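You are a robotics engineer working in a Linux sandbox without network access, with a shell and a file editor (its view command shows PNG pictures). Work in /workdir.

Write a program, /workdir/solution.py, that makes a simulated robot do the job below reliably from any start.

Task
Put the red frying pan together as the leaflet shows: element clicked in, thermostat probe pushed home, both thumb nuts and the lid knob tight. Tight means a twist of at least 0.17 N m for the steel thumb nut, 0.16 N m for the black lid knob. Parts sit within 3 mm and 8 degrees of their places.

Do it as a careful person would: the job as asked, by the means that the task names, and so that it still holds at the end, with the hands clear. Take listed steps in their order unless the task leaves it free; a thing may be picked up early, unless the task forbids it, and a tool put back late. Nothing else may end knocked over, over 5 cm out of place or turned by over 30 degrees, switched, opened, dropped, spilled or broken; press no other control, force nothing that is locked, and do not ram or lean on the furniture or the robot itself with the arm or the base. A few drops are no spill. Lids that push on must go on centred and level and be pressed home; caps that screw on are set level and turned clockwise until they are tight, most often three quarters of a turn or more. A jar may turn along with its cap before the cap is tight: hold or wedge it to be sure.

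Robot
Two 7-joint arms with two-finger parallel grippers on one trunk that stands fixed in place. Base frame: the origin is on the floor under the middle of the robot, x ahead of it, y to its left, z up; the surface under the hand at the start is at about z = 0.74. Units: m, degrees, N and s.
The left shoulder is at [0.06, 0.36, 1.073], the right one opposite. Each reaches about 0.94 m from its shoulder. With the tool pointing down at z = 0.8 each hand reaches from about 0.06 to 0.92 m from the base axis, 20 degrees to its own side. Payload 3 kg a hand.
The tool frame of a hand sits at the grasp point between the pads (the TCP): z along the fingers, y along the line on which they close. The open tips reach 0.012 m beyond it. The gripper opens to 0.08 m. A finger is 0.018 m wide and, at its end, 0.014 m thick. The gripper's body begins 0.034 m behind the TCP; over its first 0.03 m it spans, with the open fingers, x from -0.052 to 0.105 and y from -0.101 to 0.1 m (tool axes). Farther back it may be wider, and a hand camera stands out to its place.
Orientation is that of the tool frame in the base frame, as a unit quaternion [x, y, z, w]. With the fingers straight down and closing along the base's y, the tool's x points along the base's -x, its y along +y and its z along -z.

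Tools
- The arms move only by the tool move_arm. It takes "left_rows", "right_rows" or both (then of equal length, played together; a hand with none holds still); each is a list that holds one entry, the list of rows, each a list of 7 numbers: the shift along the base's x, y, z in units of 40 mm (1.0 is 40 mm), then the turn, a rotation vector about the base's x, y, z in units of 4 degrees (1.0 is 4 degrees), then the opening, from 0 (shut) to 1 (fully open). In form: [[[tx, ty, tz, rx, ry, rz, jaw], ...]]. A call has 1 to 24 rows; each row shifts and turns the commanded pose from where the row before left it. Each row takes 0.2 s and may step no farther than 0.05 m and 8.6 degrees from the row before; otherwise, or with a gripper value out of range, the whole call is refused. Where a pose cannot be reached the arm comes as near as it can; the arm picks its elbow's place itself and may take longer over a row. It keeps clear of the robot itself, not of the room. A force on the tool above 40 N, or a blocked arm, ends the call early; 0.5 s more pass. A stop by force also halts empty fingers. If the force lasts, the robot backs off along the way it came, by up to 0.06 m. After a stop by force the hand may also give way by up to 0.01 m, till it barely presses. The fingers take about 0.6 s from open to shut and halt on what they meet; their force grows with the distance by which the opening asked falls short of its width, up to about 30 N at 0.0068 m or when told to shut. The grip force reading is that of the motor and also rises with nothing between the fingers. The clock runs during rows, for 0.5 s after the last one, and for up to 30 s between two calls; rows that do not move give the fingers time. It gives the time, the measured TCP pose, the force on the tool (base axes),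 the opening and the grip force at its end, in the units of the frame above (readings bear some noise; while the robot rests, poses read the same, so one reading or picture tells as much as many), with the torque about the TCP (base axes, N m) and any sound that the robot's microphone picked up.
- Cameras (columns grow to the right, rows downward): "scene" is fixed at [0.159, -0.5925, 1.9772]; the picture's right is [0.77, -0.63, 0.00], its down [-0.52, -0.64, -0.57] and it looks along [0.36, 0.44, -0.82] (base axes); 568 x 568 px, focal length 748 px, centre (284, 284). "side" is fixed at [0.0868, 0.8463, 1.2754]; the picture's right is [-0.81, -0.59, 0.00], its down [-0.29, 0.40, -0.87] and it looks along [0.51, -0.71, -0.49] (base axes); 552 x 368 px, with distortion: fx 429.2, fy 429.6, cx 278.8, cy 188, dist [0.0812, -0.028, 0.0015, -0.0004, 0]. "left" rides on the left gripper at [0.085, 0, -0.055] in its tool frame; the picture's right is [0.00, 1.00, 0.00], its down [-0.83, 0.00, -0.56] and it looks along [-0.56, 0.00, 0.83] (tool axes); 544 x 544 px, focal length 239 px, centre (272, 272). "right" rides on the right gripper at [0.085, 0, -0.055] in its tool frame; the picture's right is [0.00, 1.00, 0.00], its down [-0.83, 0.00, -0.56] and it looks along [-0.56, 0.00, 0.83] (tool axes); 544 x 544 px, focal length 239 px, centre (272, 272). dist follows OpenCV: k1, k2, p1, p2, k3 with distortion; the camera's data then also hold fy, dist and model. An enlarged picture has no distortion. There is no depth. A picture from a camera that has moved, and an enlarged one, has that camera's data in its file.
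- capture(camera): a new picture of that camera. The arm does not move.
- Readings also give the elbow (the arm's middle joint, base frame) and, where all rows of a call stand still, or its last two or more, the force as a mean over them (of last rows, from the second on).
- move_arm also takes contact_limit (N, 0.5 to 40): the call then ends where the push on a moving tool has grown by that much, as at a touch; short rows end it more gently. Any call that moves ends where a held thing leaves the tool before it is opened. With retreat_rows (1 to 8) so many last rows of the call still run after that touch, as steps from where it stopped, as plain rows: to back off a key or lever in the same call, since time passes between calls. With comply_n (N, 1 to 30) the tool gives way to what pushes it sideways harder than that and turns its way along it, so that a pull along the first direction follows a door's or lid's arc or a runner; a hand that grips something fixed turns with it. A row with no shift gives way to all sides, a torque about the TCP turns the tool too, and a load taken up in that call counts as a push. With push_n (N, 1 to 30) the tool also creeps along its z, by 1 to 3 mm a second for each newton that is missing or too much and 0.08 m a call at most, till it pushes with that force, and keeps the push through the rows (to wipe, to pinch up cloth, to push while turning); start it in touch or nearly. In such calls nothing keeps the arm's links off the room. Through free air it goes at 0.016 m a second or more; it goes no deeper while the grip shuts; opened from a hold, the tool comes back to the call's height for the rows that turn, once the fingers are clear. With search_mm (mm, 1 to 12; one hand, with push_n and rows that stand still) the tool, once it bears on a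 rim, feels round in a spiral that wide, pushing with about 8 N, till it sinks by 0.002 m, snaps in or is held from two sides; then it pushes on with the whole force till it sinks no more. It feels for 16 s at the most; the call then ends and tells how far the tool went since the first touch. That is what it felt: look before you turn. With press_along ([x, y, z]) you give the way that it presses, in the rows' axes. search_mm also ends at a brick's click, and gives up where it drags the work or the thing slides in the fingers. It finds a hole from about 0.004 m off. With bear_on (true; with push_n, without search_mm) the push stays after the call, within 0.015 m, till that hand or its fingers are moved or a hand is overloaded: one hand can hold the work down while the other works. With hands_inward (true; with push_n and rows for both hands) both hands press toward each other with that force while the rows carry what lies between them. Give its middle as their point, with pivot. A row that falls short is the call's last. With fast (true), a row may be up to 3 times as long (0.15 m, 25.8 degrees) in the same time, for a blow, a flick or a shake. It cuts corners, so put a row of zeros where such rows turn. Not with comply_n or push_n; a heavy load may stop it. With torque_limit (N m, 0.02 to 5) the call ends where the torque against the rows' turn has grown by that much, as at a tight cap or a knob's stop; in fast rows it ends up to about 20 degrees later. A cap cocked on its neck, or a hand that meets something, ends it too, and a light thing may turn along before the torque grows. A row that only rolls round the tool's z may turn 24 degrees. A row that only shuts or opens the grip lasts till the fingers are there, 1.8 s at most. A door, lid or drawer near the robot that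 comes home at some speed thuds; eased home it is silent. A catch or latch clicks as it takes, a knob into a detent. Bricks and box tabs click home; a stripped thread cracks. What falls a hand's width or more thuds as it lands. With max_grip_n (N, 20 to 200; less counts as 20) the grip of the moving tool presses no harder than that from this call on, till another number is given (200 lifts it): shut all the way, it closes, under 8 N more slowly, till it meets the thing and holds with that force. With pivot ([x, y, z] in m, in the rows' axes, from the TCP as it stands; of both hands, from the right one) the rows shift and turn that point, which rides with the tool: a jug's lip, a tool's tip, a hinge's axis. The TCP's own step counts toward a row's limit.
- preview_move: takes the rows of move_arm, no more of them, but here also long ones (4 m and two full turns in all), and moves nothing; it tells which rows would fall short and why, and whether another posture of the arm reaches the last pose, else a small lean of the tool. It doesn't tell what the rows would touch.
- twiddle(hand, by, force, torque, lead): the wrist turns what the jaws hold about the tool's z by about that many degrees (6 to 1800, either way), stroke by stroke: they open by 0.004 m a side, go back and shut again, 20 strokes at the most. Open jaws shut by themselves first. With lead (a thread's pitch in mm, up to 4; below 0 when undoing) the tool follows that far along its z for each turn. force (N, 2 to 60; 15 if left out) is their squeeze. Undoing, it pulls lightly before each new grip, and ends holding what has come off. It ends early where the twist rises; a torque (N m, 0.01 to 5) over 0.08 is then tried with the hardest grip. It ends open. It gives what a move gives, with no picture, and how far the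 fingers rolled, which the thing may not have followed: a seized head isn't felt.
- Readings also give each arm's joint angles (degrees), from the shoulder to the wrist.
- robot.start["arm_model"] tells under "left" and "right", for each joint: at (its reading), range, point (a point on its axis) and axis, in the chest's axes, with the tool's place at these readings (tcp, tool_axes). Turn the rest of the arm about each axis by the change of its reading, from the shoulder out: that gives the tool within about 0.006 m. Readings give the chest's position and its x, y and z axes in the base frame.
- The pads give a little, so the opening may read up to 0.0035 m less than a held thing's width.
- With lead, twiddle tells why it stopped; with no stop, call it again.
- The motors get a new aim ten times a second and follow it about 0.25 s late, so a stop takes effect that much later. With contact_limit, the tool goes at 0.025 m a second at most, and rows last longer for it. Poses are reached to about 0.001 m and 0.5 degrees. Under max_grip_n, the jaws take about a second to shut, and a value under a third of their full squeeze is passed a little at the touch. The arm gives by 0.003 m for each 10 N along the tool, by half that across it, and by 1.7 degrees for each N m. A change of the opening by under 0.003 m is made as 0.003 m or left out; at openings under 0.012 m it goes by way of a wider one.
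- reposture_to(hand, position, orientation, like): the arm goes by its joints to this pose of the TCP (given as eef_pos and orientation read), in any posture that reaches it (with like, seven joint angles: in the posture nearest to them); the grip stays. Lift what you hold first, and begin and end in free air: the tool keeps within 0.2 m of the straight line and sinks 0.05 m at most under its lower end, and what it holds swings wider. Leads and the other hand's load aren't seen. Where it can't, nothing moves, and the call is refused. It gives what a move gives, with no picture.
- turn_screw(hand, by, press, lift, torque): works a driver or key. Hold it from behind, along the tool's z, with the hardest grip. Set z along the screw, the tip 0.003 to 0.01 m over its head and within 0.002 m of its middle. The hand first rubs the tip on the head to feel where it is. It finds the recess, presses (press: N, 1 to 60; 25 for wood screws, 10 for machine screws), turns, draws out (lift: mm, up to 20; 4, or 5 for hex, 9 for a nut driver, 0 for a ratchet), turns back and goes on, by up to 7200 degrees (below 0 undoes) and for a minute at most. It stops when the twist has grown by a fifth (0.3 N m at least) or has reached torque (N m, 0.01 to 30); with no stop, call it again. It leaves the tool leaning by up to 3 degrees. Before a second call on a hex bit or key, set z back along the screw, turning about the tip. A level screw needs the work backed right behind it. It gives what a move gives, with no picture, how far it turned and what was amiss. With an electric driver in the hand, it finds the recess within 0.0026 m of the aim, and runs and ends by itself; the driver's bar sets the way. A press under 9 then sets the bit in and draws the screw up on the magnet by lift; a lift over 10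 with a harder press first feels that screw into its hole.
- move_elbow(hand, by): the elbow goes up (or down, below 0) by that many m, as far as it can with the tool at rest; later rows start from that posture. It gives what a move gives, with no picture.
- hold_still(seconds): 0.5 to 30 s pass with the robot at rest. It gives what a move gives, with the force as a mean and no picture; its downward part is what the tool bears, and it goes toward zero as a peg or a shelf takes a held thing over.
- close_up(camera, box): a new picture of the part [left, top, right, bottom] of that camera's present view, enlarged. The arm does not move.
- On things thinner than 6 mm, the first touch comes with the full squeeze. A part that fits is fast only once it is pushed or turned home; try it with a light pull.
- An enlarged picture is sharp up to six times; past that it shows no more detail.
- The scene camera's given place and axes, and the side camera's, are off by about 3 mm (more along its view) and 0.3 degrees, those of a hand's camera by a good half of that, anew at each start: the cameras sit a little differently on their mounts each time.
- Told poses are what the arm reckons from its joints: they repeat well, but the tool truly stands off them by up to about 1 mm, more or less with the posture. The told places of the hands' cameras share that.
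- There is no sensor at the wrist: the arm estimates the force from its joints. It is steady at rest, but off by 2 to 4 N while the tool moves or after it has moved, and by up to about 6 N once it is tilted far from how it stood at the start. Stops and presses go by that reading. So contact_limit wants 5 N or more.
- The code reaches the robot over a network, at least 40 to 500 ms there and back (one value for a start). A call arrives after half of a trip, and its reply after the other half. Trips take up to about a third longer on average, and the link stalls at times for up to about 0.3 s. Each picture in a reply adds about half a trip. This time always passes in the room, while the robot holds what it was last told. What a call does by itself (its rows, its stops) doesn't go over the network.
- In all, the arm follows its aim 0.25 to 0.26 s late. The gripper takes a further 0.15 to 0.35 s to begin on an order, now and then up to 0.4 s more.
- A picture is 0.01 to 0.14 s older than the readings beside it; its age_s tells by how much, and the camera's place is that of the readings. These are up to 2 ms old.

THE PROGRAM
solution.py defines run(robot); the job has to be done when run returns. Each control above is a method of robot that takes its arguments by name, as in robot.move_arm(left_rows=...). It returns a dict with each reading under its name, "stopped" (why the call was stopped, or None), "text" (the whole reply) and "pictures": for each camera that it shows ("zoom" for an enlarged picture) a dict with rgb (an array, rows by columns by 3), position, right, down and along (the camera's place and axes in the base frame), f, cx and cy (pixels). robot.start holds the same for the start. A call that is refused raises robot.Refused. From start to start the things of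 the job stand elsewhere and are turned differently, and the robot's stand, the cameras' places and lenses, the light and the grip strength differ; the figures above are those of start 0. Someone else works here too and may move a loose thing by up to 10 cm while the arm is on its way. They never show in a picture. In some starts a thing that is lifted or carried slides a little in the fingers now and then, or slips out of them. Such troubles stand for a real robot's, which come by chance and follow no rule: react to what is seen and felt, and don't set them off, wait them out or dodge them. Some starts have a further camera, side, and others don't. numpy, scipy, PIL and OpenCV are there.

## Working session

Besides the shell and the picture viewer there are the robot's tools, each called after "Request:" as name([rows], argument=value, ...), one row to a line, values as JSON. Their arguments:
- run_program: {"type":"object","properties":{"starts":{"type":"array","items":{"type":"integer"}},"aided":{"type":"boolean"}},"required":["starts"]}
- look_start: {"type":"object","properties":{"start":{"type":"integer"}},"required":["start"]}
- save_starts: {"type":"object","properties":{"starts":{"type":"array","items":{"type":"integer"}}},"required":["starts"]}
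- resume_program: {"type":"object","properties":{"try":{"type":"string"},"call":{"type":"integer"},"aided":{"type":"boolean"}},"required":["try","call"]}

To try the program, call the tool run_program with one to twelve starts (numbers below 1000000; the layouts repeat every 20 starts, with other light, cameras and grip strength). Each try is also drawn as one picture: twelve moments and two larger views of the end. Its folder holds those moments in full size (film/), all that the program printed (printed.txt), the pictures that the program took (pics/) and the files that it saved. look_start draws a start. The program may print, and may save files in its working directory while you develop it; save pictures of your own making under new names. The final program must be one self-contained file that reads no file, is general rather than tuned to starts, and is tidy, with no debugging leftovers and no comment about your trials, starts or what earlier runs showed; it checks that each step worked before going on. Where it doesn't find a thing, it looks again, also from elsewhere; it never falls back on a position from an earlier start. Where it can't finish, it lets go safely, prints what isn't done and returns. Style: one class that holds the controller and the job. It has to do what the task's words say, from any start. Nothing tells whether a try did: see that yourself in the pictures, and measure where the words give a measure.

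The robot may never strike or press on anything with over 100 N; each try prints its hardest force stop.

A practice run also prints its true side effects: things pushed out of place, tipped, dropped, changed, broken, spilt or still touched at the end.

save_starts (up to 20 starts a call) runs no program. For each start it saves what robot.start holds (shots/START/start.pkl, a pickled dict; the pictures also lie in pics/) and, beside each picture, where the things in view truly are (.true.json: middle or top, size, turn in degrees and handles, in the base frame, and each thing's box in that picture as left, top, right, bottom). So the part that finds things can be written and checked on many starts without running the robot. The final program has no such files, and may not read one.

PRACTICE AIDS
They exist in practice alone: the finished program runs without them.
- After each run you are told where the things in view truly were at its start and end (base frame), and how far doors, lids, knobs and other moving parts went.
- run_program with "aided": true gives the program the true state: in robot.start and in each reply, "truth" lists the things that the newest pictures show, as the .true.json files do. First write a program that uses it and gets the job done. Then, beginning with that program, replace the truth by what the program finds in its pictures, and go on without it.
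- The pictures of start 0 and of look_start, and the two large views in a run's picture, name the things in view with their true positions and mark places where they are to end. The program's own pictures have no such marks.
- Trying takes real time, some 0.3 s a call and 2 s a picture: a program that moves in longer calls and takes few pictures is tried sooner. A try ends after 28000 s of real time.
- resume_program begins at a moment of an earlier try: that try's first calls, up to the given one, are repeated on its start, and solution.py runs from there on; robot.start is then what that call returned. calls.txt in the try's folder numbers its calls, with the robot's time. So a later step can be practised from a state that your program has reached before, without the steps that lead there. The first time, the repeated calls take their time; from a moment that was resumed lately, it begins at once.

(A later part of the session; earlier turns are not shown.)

Request:
run_program(starts=[30,31,32,33,34,35,36,37,38,39], aided=true)

```text
start 30: the program ran to its end; ended at 28 s after 25 calls; force stops 0; side effects: none; picture: runs/008_start30/film.png
truly, at the start (base frame, m): frying pan stand middle [0.573, 0.067, 0.783], turned -95.0 degrees; reflector dish middle [0.452, 0.437, 0.752], turned -89.0 degrees; red pan middle [0.627, 0.385, 0.772], turned -89.0 degrees; side handle middle [0.521, -0.174, 0.755], turned -90.0 degrees; side handle middle [0.443, -0.174, 0.755], turned -90.0 degrees; round glass lid middle [0.64, -0.298, 0.77], turned -90.0 degrees; grey thermostat probe middle [0.492, -0.283, 0.761], turned -74.0 degrees; heating element middle [0.463, 0.304, 0.755], turned -89.0 degrees; steel thumb nut middle [0.695, -0.144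, 0.751], turned 75.0 degrees; steel thumb nut middle [0.593, -0.169, 0.751], turned -162.0 degrees; black lid knob middle [0.454, -0.373, 0.759], turned -52.0 degrees; frying pan leaflet middle [0.881, 0.107, 0.873], turned -86.0 degrees; cream enamel tray middle [0.565, -0.26, 0.746], turned -90.0 degrees; white enamel tray middle [0.551, 0.383, 0.746], turned -89.0 degrees
truly, at the end (base frame, m): frying pan stand middle [0.573, 0.067, 0.783], turned -95.0 degrees; reflector dish middle [0.452, 0.437, 0.752], turned -89.0 degrees; red pan middle [0.627, 0.385, 0.772], turned -89.0 degrees; side handle middle [0.521, -0.174, 0.755], turned -90.0 degrees; side handle middle [0.443, -0.174, 0.755], turned -90.0 degrees; round glass lid middle [0.64, -0.298, 0.77], turned -90.0 degrees; grey thermostat probe middle [0.492, -0.283, 0.761], turned -74.0 degrees; heating element middle [0.463, 0.304, 0.755], turned -89.0 degrees; steel thumb nut middle [0.695, -0.144, 0.751], turned 75.0 degrees; steel thumb nut middle [0.593, -0.169, 0.751], turned -162.0 degrees; black lid knob middle [0.454, -0.373, 0.759], turned -52.0 degrees

start 31: the program ran to its end; ended at 23 s after 25 calls; force stops 0; side effects: none; picture: runs/008_start31/film.png
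truly, at the start (base frame, m): frying pan stand middle [0.492, 0.058, 0.783], turned -88.0 degrees; reflector dish middle [0.371, 0.451, 0.752], turned -95.0 degrees; red pan middle [0.539, 0.38, 0.772], turned -95.0 degrees; side handle middle [0.421, -0.174, 0.755], turned -90.0 degrees; side handle middle [0.343, -0.174, 0.755], turned -90.0 degrees; round glass lid middle [0.54, -0.298, 0.77], turned -90.0 degrees; grey thermostat probe middle [0.356, -0.272, 0.761], turned -114.0 degrees; heating element middle [0.367, 0.318, 0.755], turned -95.0 degrees; steel thumb nut middle [0.603, -0.109, 0.747], turned -15.0 degrees; steel thumb nut middle [0.512, -0.076, 0.747], turned -177.0 degrees; black lid knob middle [0.318, -0.407, 0.755], turned 158.0 degrees; frying pan leaflet middle [0.784, 0.055, 0.873], turned -84.0 degrees; cream enamel tray middle [0.465, -0.26, 0.746], turned -90.0 degrees
truly, at the end (base frame, m): frying pan stand middle [0.492, 0.058, 0.783], turned -88.0 degrees; reflector dish middle [0.371, 0.451, 0.752], turned -95.0 degrees; red pan middle [0.539, 0.38, 0.772], turned -95.0 degrees; side handle middle [0.421, -0.174, 0.755], turned -90.0 degrees; side handle middle [0.343, -0.174, 0.755], turned -90.0 degrees; round glass lid middle [0.54, -0.298, 0.77], turned -90.0 degrees; grey thermostat probe middle [0.356, -0.272, 0.761], turned -114.0 degrees; heating element middle [0.367, 0.318, 0.755], turned -95.0 degrees; steel thumb nut middle [0.603, -0.109, 0.747], turned -15.0 degrees; steel thumb nut middle [0.512, -0.076, 0.747], turned -177.0 degrees; black lid knob middle [0.318, -0.407, 0.755], turned 158.0 degrees; white enamel tray middle [0.463, 0.387, 0.746], turned -95.0 degrees

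start 32: the program ran to its end; ended at 38 s after 25 calls; force stops 0; side effects: none; picture: runs/008_start32/film.png
truly, at the start (base frame, m): frying pan stand middle [0.492, -0.01, 0.783], turned -84.0 degrees; reflector dish middle [0.383, 0.412, 0.752], turned -91.0 degrees; red pan middle [0.556, 0.352, 0.772], turned -91.0 degrees; side handle middle [0.421, -0.224, 0.755], turned -90.0 degrees; side handle middle [0.333, -0.219, 0.755], turned 85.0 degrees; round glass lid middle [0.54, -0.348, 0.77], turned -90.0 degrees; grey thermostat probe middle [0.353, -0.325, 0.761], turned -68.0 degrees; heating element middle [0.388, 0.278, 0.755], turned -91.0 degrees; steel thumb nut middle [0.585, -0.212, 0.751], turned -90.0 degrees; steel thumb nut middle [0.528, -0.219, 0.751], turned 86.0 degrees; black lid knob middle [0.326, -0.398, 0.759], turned -11.0 degrees; cream enamel tray middle [0.465, -0.31, 0.746], turned -90.0 degrees; white enamel tray middle [0.48, 0.354, 0.746], turned -91.0 degrees
truly, at the end (base frame, m): frying pan stand middle [0.492, -0.01, 0.783], turned -84.0 degrees; reflector dish middle [0.383, 0.412, 0.752], turned -91.0 degrees; red pan middle [0.556, 0.352, 0.772], turned -91.0 degrees; side handle middle [0.421, -0.224, 0.755], turned -90.0 degrees; side handle middle [0.333, -0.219, 0.755], turned 85.0 degrees; round glass lid middle [0.54, -0.348, 0.77], turned -90.0 degrees; grey thermostat probe middle [0.353, -0.325, 0.761], turned -68.0 degrees; heating element middle [0.388, 0.278, 0.755], turned -91.0 degrees; steel thumb nut middle [0.585, -0.212, 0.751], turned -90.0 degrees; steel thumb nut middle [0.528, -0.219, 0.751], turned 86.0 degrees; black lid knob middle [0.326, -0.398, 0.759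], turned -11.0 degrees

start 33: the program ran to its end; ended at 26 s after 25 calls; force stops 0; side effects: none; picture: runs/008_start33/film.png
truly, at the start (base frame, m): frying pan stand middle [0.506, 0.147, 0.783], turned 83.0 degrees; reflector dish middle [0.377, 0.504, 0.752], turned -97.0 degrees; red pan middle [0.544, 0.429, 0.772], turned -97.0 degrees; side handle middle [0.421, -0.124, 0.755], turned -90.0 degrees; side handle middle [0.343, -0.124, 0.755], turned -90.0 degrees; round glass lid middle [0.54, -0.248, 0.77], turned -90.0 degrees; grey thermostat probe middle [0.391, -0.272, 0.761], turned -161.0 degrees; heating element middle [0.37, 0.371, 0.755], turned -97.0 degrees; steel thumb nut middle [0.583, -0.054, 0.747], turned -124.0 degrees; steel thumb nut middle [0.518, -0.026, 0.747], turned 72.0 degrees; black lid knob middle [0.321, -0.357, 0.755], turned -31.0 degrees; frying pan leaflet middle [0.796, 0.14, 0.873], turned -94.0 degrees; white enamel tray middle [0.468, 0.437, 0.746], turned -97.0 degrees; cream enamel tray middle [0.465, -0.21, 0.746], turned -90.0 degrees
truly, at the end (base frame, m): frying pan stand middle [0.506, 0.147, 0.783], turned 83.0 degrees; reflector dish middle [0.377, 0.504, 0.752], turned -97.0 degrees; red pan middle [0.544, 0.429, 0.772], turned -97.0 degrees; side handle middle [0.421, -0.124, 0.755], turned -90.0 degrees; side handle middle [0.343, -0.124, 0.755], turned -90.0 degrees; round glass lid middle [0.54, -0.248, 0.77], turned -90.0 degrees; grey thermostat probe middle [0.391, -0.272, 0.761], turned -161.0 degrees; heating element middle [0.37, 0.371, 0.755], turned -97.0 degrees; steel thumb nut middle [0.583, -0.054, 0.747], turned -124.0 degrees; steel thumb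 nut middle [0.518, -0.026, 0.747], turned 72.0 degrees; black lid knob middle [0.321, -0.357, 0.755], turned -31.0 degrees; white enamel tray middle [0.468, 0.437, 0.746], turned -97.0 degrees

start 34: the program ran to its end; ended at 36 s after 25 calls; force stops 0; side effects: none; picture: runs/008_start34/film.png
truly, at the start (base frame, m): frying pan stand middle [0.474, 0.224, 0.783], turned -87.0 degrees; reflector dish middle [0.359, 0.568, 0.752], turned -91.0 degrees; red pan middle [0.532, 0.508, 0.772], turned -91.0 degrees; side handle middle [0.421, -0.024, 0.755], turned -90.0 degrees; side handle middle [0.343, -0.024, 0.755], turned -90.0 degrees; round glass lid middle [0.54, -0.148, 0.77], turned -90.0 degrees; grey thermostat probe middle [0.376, -0.125, 0.761], turned -90.0 degrees; heating element middle [0.364, 0.435, 0.755], turned -91.0 degrees; steel thumb nut middle [0.676, -0.088, 0.747], turned 86.0 degrees; steel thumb nut middle [0.421, 0.063, 0.747], turned 14.0 degrees; black lid knob middle [0.368, -0.194, 0.759], turned -128.0 degrees; white enamel tray middle [0.456, 0.51, 0.746], turned -91.0 degrees; cream enamel tray middle [0.465, -0.11, 0.746], turned -90.0 degrees; frying pan leaflet middle [0.803, 0.196, 0.873], turned -94.0 degrees
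truly, at the end (base frame, m): frying pan stand middle [0.474, 0.224, 0.783], turned -87.0 degrees; reflector dish middle [0.359, 0.568, 0.752], turned -91.0 degrees; red pan middle [0.532, 0.508, 0.772], turned -91.0 degrees; side handle middle [0.421, -0.024, 0.755], turned -90.0 degrees; side handle middle [0.343, -0.024, 0.755], turned -90.0 degrees; round glass lid middle [0.54, -0.148, 0.77], turned -90.0 degrees; grey thermostat probe middle [0.376, -0.125, 0.761], turned -90.0 degrees; heating element middle [0.364, 0.435, 0.755], turned -91.0 degrees; steel thumb nut middle [0.676, -0.088, 0.747], turned 86.0 degrees; steel thumb nut middle [0.421, 0.063, 0.747], turned 14.0 degrees; black lid knob middle [0.368, -0.194, 0.759], turned -128.0 degrees; white enamel tray middle [0.456, 0.51, 0.746], turned -91.0 degrees

start 35: the program ran to its end; ended at 29 s after 25 calls; force stops 0; side effects: none; picture: runs/008_start35/film.png
truly, at the start (base frame, m): frying pan stand middle [0.435, 0.235, 0.783], turned -126.0 degrees; reflector dish middle [0.357, 0.603, 0.752], turned -92.0 degrees; red pan middle [0.529, 0.542, 0.772], turned -92.0 degrees; side handle middle [0.421, -0.024, 0.755], turned -90.0 degrees; side handle middle [0.343, -0.024, 0.755], turned -90.0 degrees; round glass lid middle [0.54, -0.148, 0.77], turned -90.0 degrees; grey thermostat probe middle [0.403, -0.119, 0.761], turned -163.0 degrees; heating element middle [0.361, 0.47, 0.755], turned -92.0 degrees; steel thumb nut middle [0.611, -0.004, 0.751], turned -159.0 degrees; steel thumb nut middle [0.505, 0.001, 0.751], turned -44.0 degrees; black lid knob middle [0.31, -0.206, 0.759], turned -65.0 degrees; cream enamel tray middle [0.465, -0.11,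 0.746], turned -90.0 degrees; white enamel tray middle [0.453, 0.545, 0.746], turned -92.0 degrees; frying pan leaflet middle [0.802, 0.23, 0.873], turned -90.0 degrees
truly, at the end (base frame, m): frying pan stand middle [0.435, 0.235, 0.783], turned -126.0 degrees; reflector dish middle [0.357, 0.603, 0.752], turned -92.0 degrees; red pan middle [0.529, 0.542, 0.772], turned -92.0 degrees; side handle middle [0.421, -0.024, 0.755], turned -90.0 degrees; side handle middle [0.343, -0.024, 0.755], turned -90.0 degrees; round glass lid middle [0.54, -0.148, 0.77], turned -90.0 degrees; grey thermostat probe middle [0.403, -0.119, 0.761], turned -163.0 degrees; heating element middle [0.361, 0.47, 0.755], turned -92.0 degrees; steel thumb nut middle [0.611, -0.004, 0.751], turned -159.0 degrees; steel thumb nut middle [0.505, 0.001, 0.751], turned -44.0 degrees; black lid knob middle [0.31, -0.206, 0.759], turned -65.0 degrees; white enamel tray middle [0.453, 0.545, 0.746], turned -92.0 degrees

start 36: the program ran to its end; ended at 27 s after 25 calls; force stops 0; side effects: none; picture: runs/008_start36/film.png
truly, at the start (base frame, m): frying pan stand middle [0.507, 0.083, 0.783], turned -92.0 degrees; reflector dish middle [0.403, 0.493, 0.752], turned -88.0 degrees; red pan middle [0.578, 0.442, 0.772], turned -88.0 degrees; side handle middle [0.471, -0.124, 0.755], turned -90.0 degrees; side handle middle [0.393, -0.124, 0.755], turned -90.0 degrees; round glass lid middle [0.59, -0.248, 0.77], turned -90.0 degrees; grey thermostat probe middle [0.454, -0.267, 0.761], turned -178.0 degrees; heating element middle [0.415, 0.36, 0.755], turned -88.0 degrees; steel thumb nut middle [0.711, -0.142, 0.747], turned -31.0 degrees; steel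 thumb nut middle [0.513, 0.253, 0.747], turned -177.0 degrees; black lid knob middle [0.359, -0.357, 0.755], turned -156.0 degrees; cream enamel tray middle [0.515, -0.21, 0.746], turned -90.0 degrees; frying pan leaflet middle [0.839, 0.192, 0.873], turned -88.0 degrees; white enamel tray middle [0.502, 0.44, 0.746], turned -88.0 degrees
truly, at the end (base frame, m): frying pan stand middle [0.507, 0.083, 0.783], turned -92.0 degrees; reflector dish middle [0.403, 0.493, 0.752], turned -88.0 degrees; red pan middle [0.578, 0.442, 0.772], turned -88.0 degrees; side handle middle [0.471, -0.124, 0.755], turned -90.0 degrees; side handle middle [0.393, -0.124, 0.755], turned -90.0 degrees; round glass lid middle [0.59, -0.248, 0.77], turned -90.0 degrees; grey thermostat probe middle [0.454, -0.267, 0.761], turned -178.0 degrees; heating element middle [0.415, 0.36, 0.755], turned -88.0 degrees; steel thumb nut middle [0.711, -0.142, 0.747], turned -31.0 degrees; steel thumb nut middle [0.513, 0.253, 0.747], turned -177.0 degrees; black lid knob middle [0.359, -0.357, 0.755], turned -156.0 degrees; white enamel tray middle [0.502, 0.44, 0.746], turned -88.0 degrees

start 37: the program ran to its end; ended at 25 s after 25 calls; force stops 0; side effects: none; picture: runs/008_start37/film.png
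truly, at the start (base frame, m): frying pan stand middle [0.451, 0.088, 0.783], turned -84.0 degrees; reflector dish middle [0.366, 0.472, 0.752], turned -88.0 degrees; red pan middle [0.542, 0.421, 0.772], turned -88.0 degrees; side handle middle [0.436, -0.13, 0.755], turned -90.0 degrees; side handle middle [0.358, -0.13, 0.755], turned -90.0 degrees; round glass lid middle [0.555, -0.253, 0.77], turned -90.0 degrees; grey thermostat probe middle [0.39, -0.23, 0.761], turned -90.0 degrees; heating element middle [0.378, 0.339, 0.755], turned -88.0 degrees; steel thumb nut middle [0.6, -0.117, 0.751], turned -90.0 degrees; steel thumb nut middle [0.463, -0.052, 0.747], turned 37.0 degrees; black lid knob middle [0.355, -0.292, 0.759], turned 124.0 degrees; frying pan leaflet middle [0.784, 0.168, 0.873], turned -90.0 degrees; cream enamel tray middle [0.48, -0.215, 0.746], turned -90.0 degrees; white enamel tray middle [0.466, 0.419, 0.746], turned -88.0 degrees
truly, at the end (base frame, m): frying pan stand middle [0.451, 0.088, 0.783], turned -84.0 degrees; reflector dish middle [0.366, 0.472, 0.752], turned -88.0 degrees; red pan middle [0.542, 0.421, 0.772], turned -88.0 degrees; side handle middle [0.436, -0.13, 0.755], turned -90.0 degrees; side handle middle [0.358, -0.13, 0.755], turned -90.0 degrees; round glass lid middle [0.555, -0.253, 0.77], turned -90.0 degrees; grey thermostat probe middle [0.39, -0.23, 0.761], turned -90.0 degrees; heating element middle [0.378, 0.339, 0.755], turned -88.0 degrees; steel thumb nut middle [0.6, -0.117, 0.751], turned -90.0 degrees; steel thumb nut middle [0.463, -0.052, 0.747], turned 37.0 degrees; black lid knob middle [0.355, -0.292, 0.759], turned 124.0 degrees; white enamel tray middle [0.466, 0.419, 0.746],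 turned -88.0 degrees

start 38: the program ran to its end; ended at 30 s after 25 calls; force stops 0; side effects: none; picture: runs/008_start38/film.png
truly, at the start (base frame, m): frying pan stand middle [0.746, 0.079, 0.783], turned -89.0 degrees; reflector dish middle [0.617, 0.416, 0.752], turned -90.0 degrees; red pan middle [0.791, 0.36, 0.772], turned -90.0 degrees; side handle middle [0.671, -0.174, 0.755], turned -90.0 degrees; side handle middle [0.593, -0.174, 0.755], turned -90.0 degrees; round glass lid middle [0.79, -0.298, 0.77], turned -90.0 degrees; grey thermostat probe middle [0.596, -0.257, 0.761], turned 83.0 degrees; heating element middle [0.625, 0.283, 0.755], turned -90.0 degrees; steel thumb nut middle [0.818, -0.112, 0.747], turned -38.0 degrees; steel thumb nut middle [0.675, -0.092, 0.747], turned -131.0 degrees; black lid knob middle [0.58, -0.376, 0.759], turned -152.0 degrees; white enamel tray middle [0.715, 0.36, 0.746], turned -90.0 degrees; cream enamel tray middle [0.715, -0.26, 0.746], turned -90.0 degrees
truly, at the end (base frame, m): frying pan stand middle [0.746, 0.079, 0.783], turned -89.0 degrees; reflector dish middle [0.617, 0.416, 0.752], turned -90.0 degrees; red pan middle [0.791, 0.36, 0.772], turned -90.0 degrees; side handle middle [0.671, -0.174, 0.755], turned -90.0 degrees; side handle middle [0.593, -0.174, 0.755], turned -90.0 degrees; round glass lid middle [0.79, -0.298, 0.77], turned -90.0 degrees; grey thermostat probe middle [0.596, -0.257, 0.761], turned 83.0 degrees; heating element middle [0.625, 0.283, 0.755], turned -90.0 degrees; steel thumb nut middle [0.818, -0.112, 0.747], turned -38.0 degrees; steel thumb nut middle [0.675, -0.092, 0.747], turned -131.0 degrees; black lid knob middle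 [0.58, -0.376, 0.759], turned -152.0 degrees

start 39: the program ran to its end; ended at 30 s after 25 calls; force stops 0; side effects: none; picture: runs/008_start39/film.png
truly, at the start (base frame, m): frying pan stand middle [0.581, 0.024, 0.783], turned -157.0 degrees; reflector dish middle [0.469, 0.398, 0.752], turned -88.0 degrees; red pan middle [0.645, 0.35, 0.772], turned -88.0 degrees; side handle middle [0.521, -0.224, 0.755], turned -90.0 degrees; side handle middle [0.443, -0.224, 0.755], turned -90.0 degrees; round glass lid middle [0.64, -0.348, 0.77], turned -90.0 degrees; grey thermostat probe middle [0.476, -0.325, 0.761], turned -90.0 degrees; heating element middle [0.483, 0.266, 0.755], turned -88.0 degrees; steel thumb nut middle [0.744, -0.163, 0.747], turned -171.0 degrees; steel thumb nut middle [0.631, -0.197, 0.751], turned 178.0 degrees; black lid knob middle [0.438, -0.416, 0.759], turned -47.0 degrees; cream enamel tray middle [0.565, -0.31, 0.746], turned -90.0 degrees; frying pan leaflet middle [0.893, 0.069, 0.873], turned -93.0 degrees; white enamel tray middle [0.569, 0.346, 0.746], turned -88.0 degrees
truly, at the end (base frame, m): frying pan stand middle [0.581, 0.024, 0.783], turned -157.0 degrees; reflector dish middle [0.469, 0.398, 0.752], turned -88.0 degrees; red pan middle [0.645, 0.35, 0.772], turned -88.0 degrees; side handle middle [0.521, -0.224, 0.755], turned -90.0 degrees; side handle middle [0.443, -0.224, 0.755], turned -90.0 degrees; round glass lid middle [0.64, -0.348, 0.77], turned -90.0 degrees; grey thermostat probe middle [0.476, -0.325, 0.761], turned -90.0 degrees; heating element middle [0.483, 0.266, 0.755], turned -88.0 degrees; steel thumb nut middle [0.744, -0.163, 0.747], turned -171.0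 degrees; steel thumb nut middle [0.631, -0.197, 0.751], turned 178.0 degrees; black lid knob middle [0.438, -0.416, 0.759], turned -47.0 degrees
```

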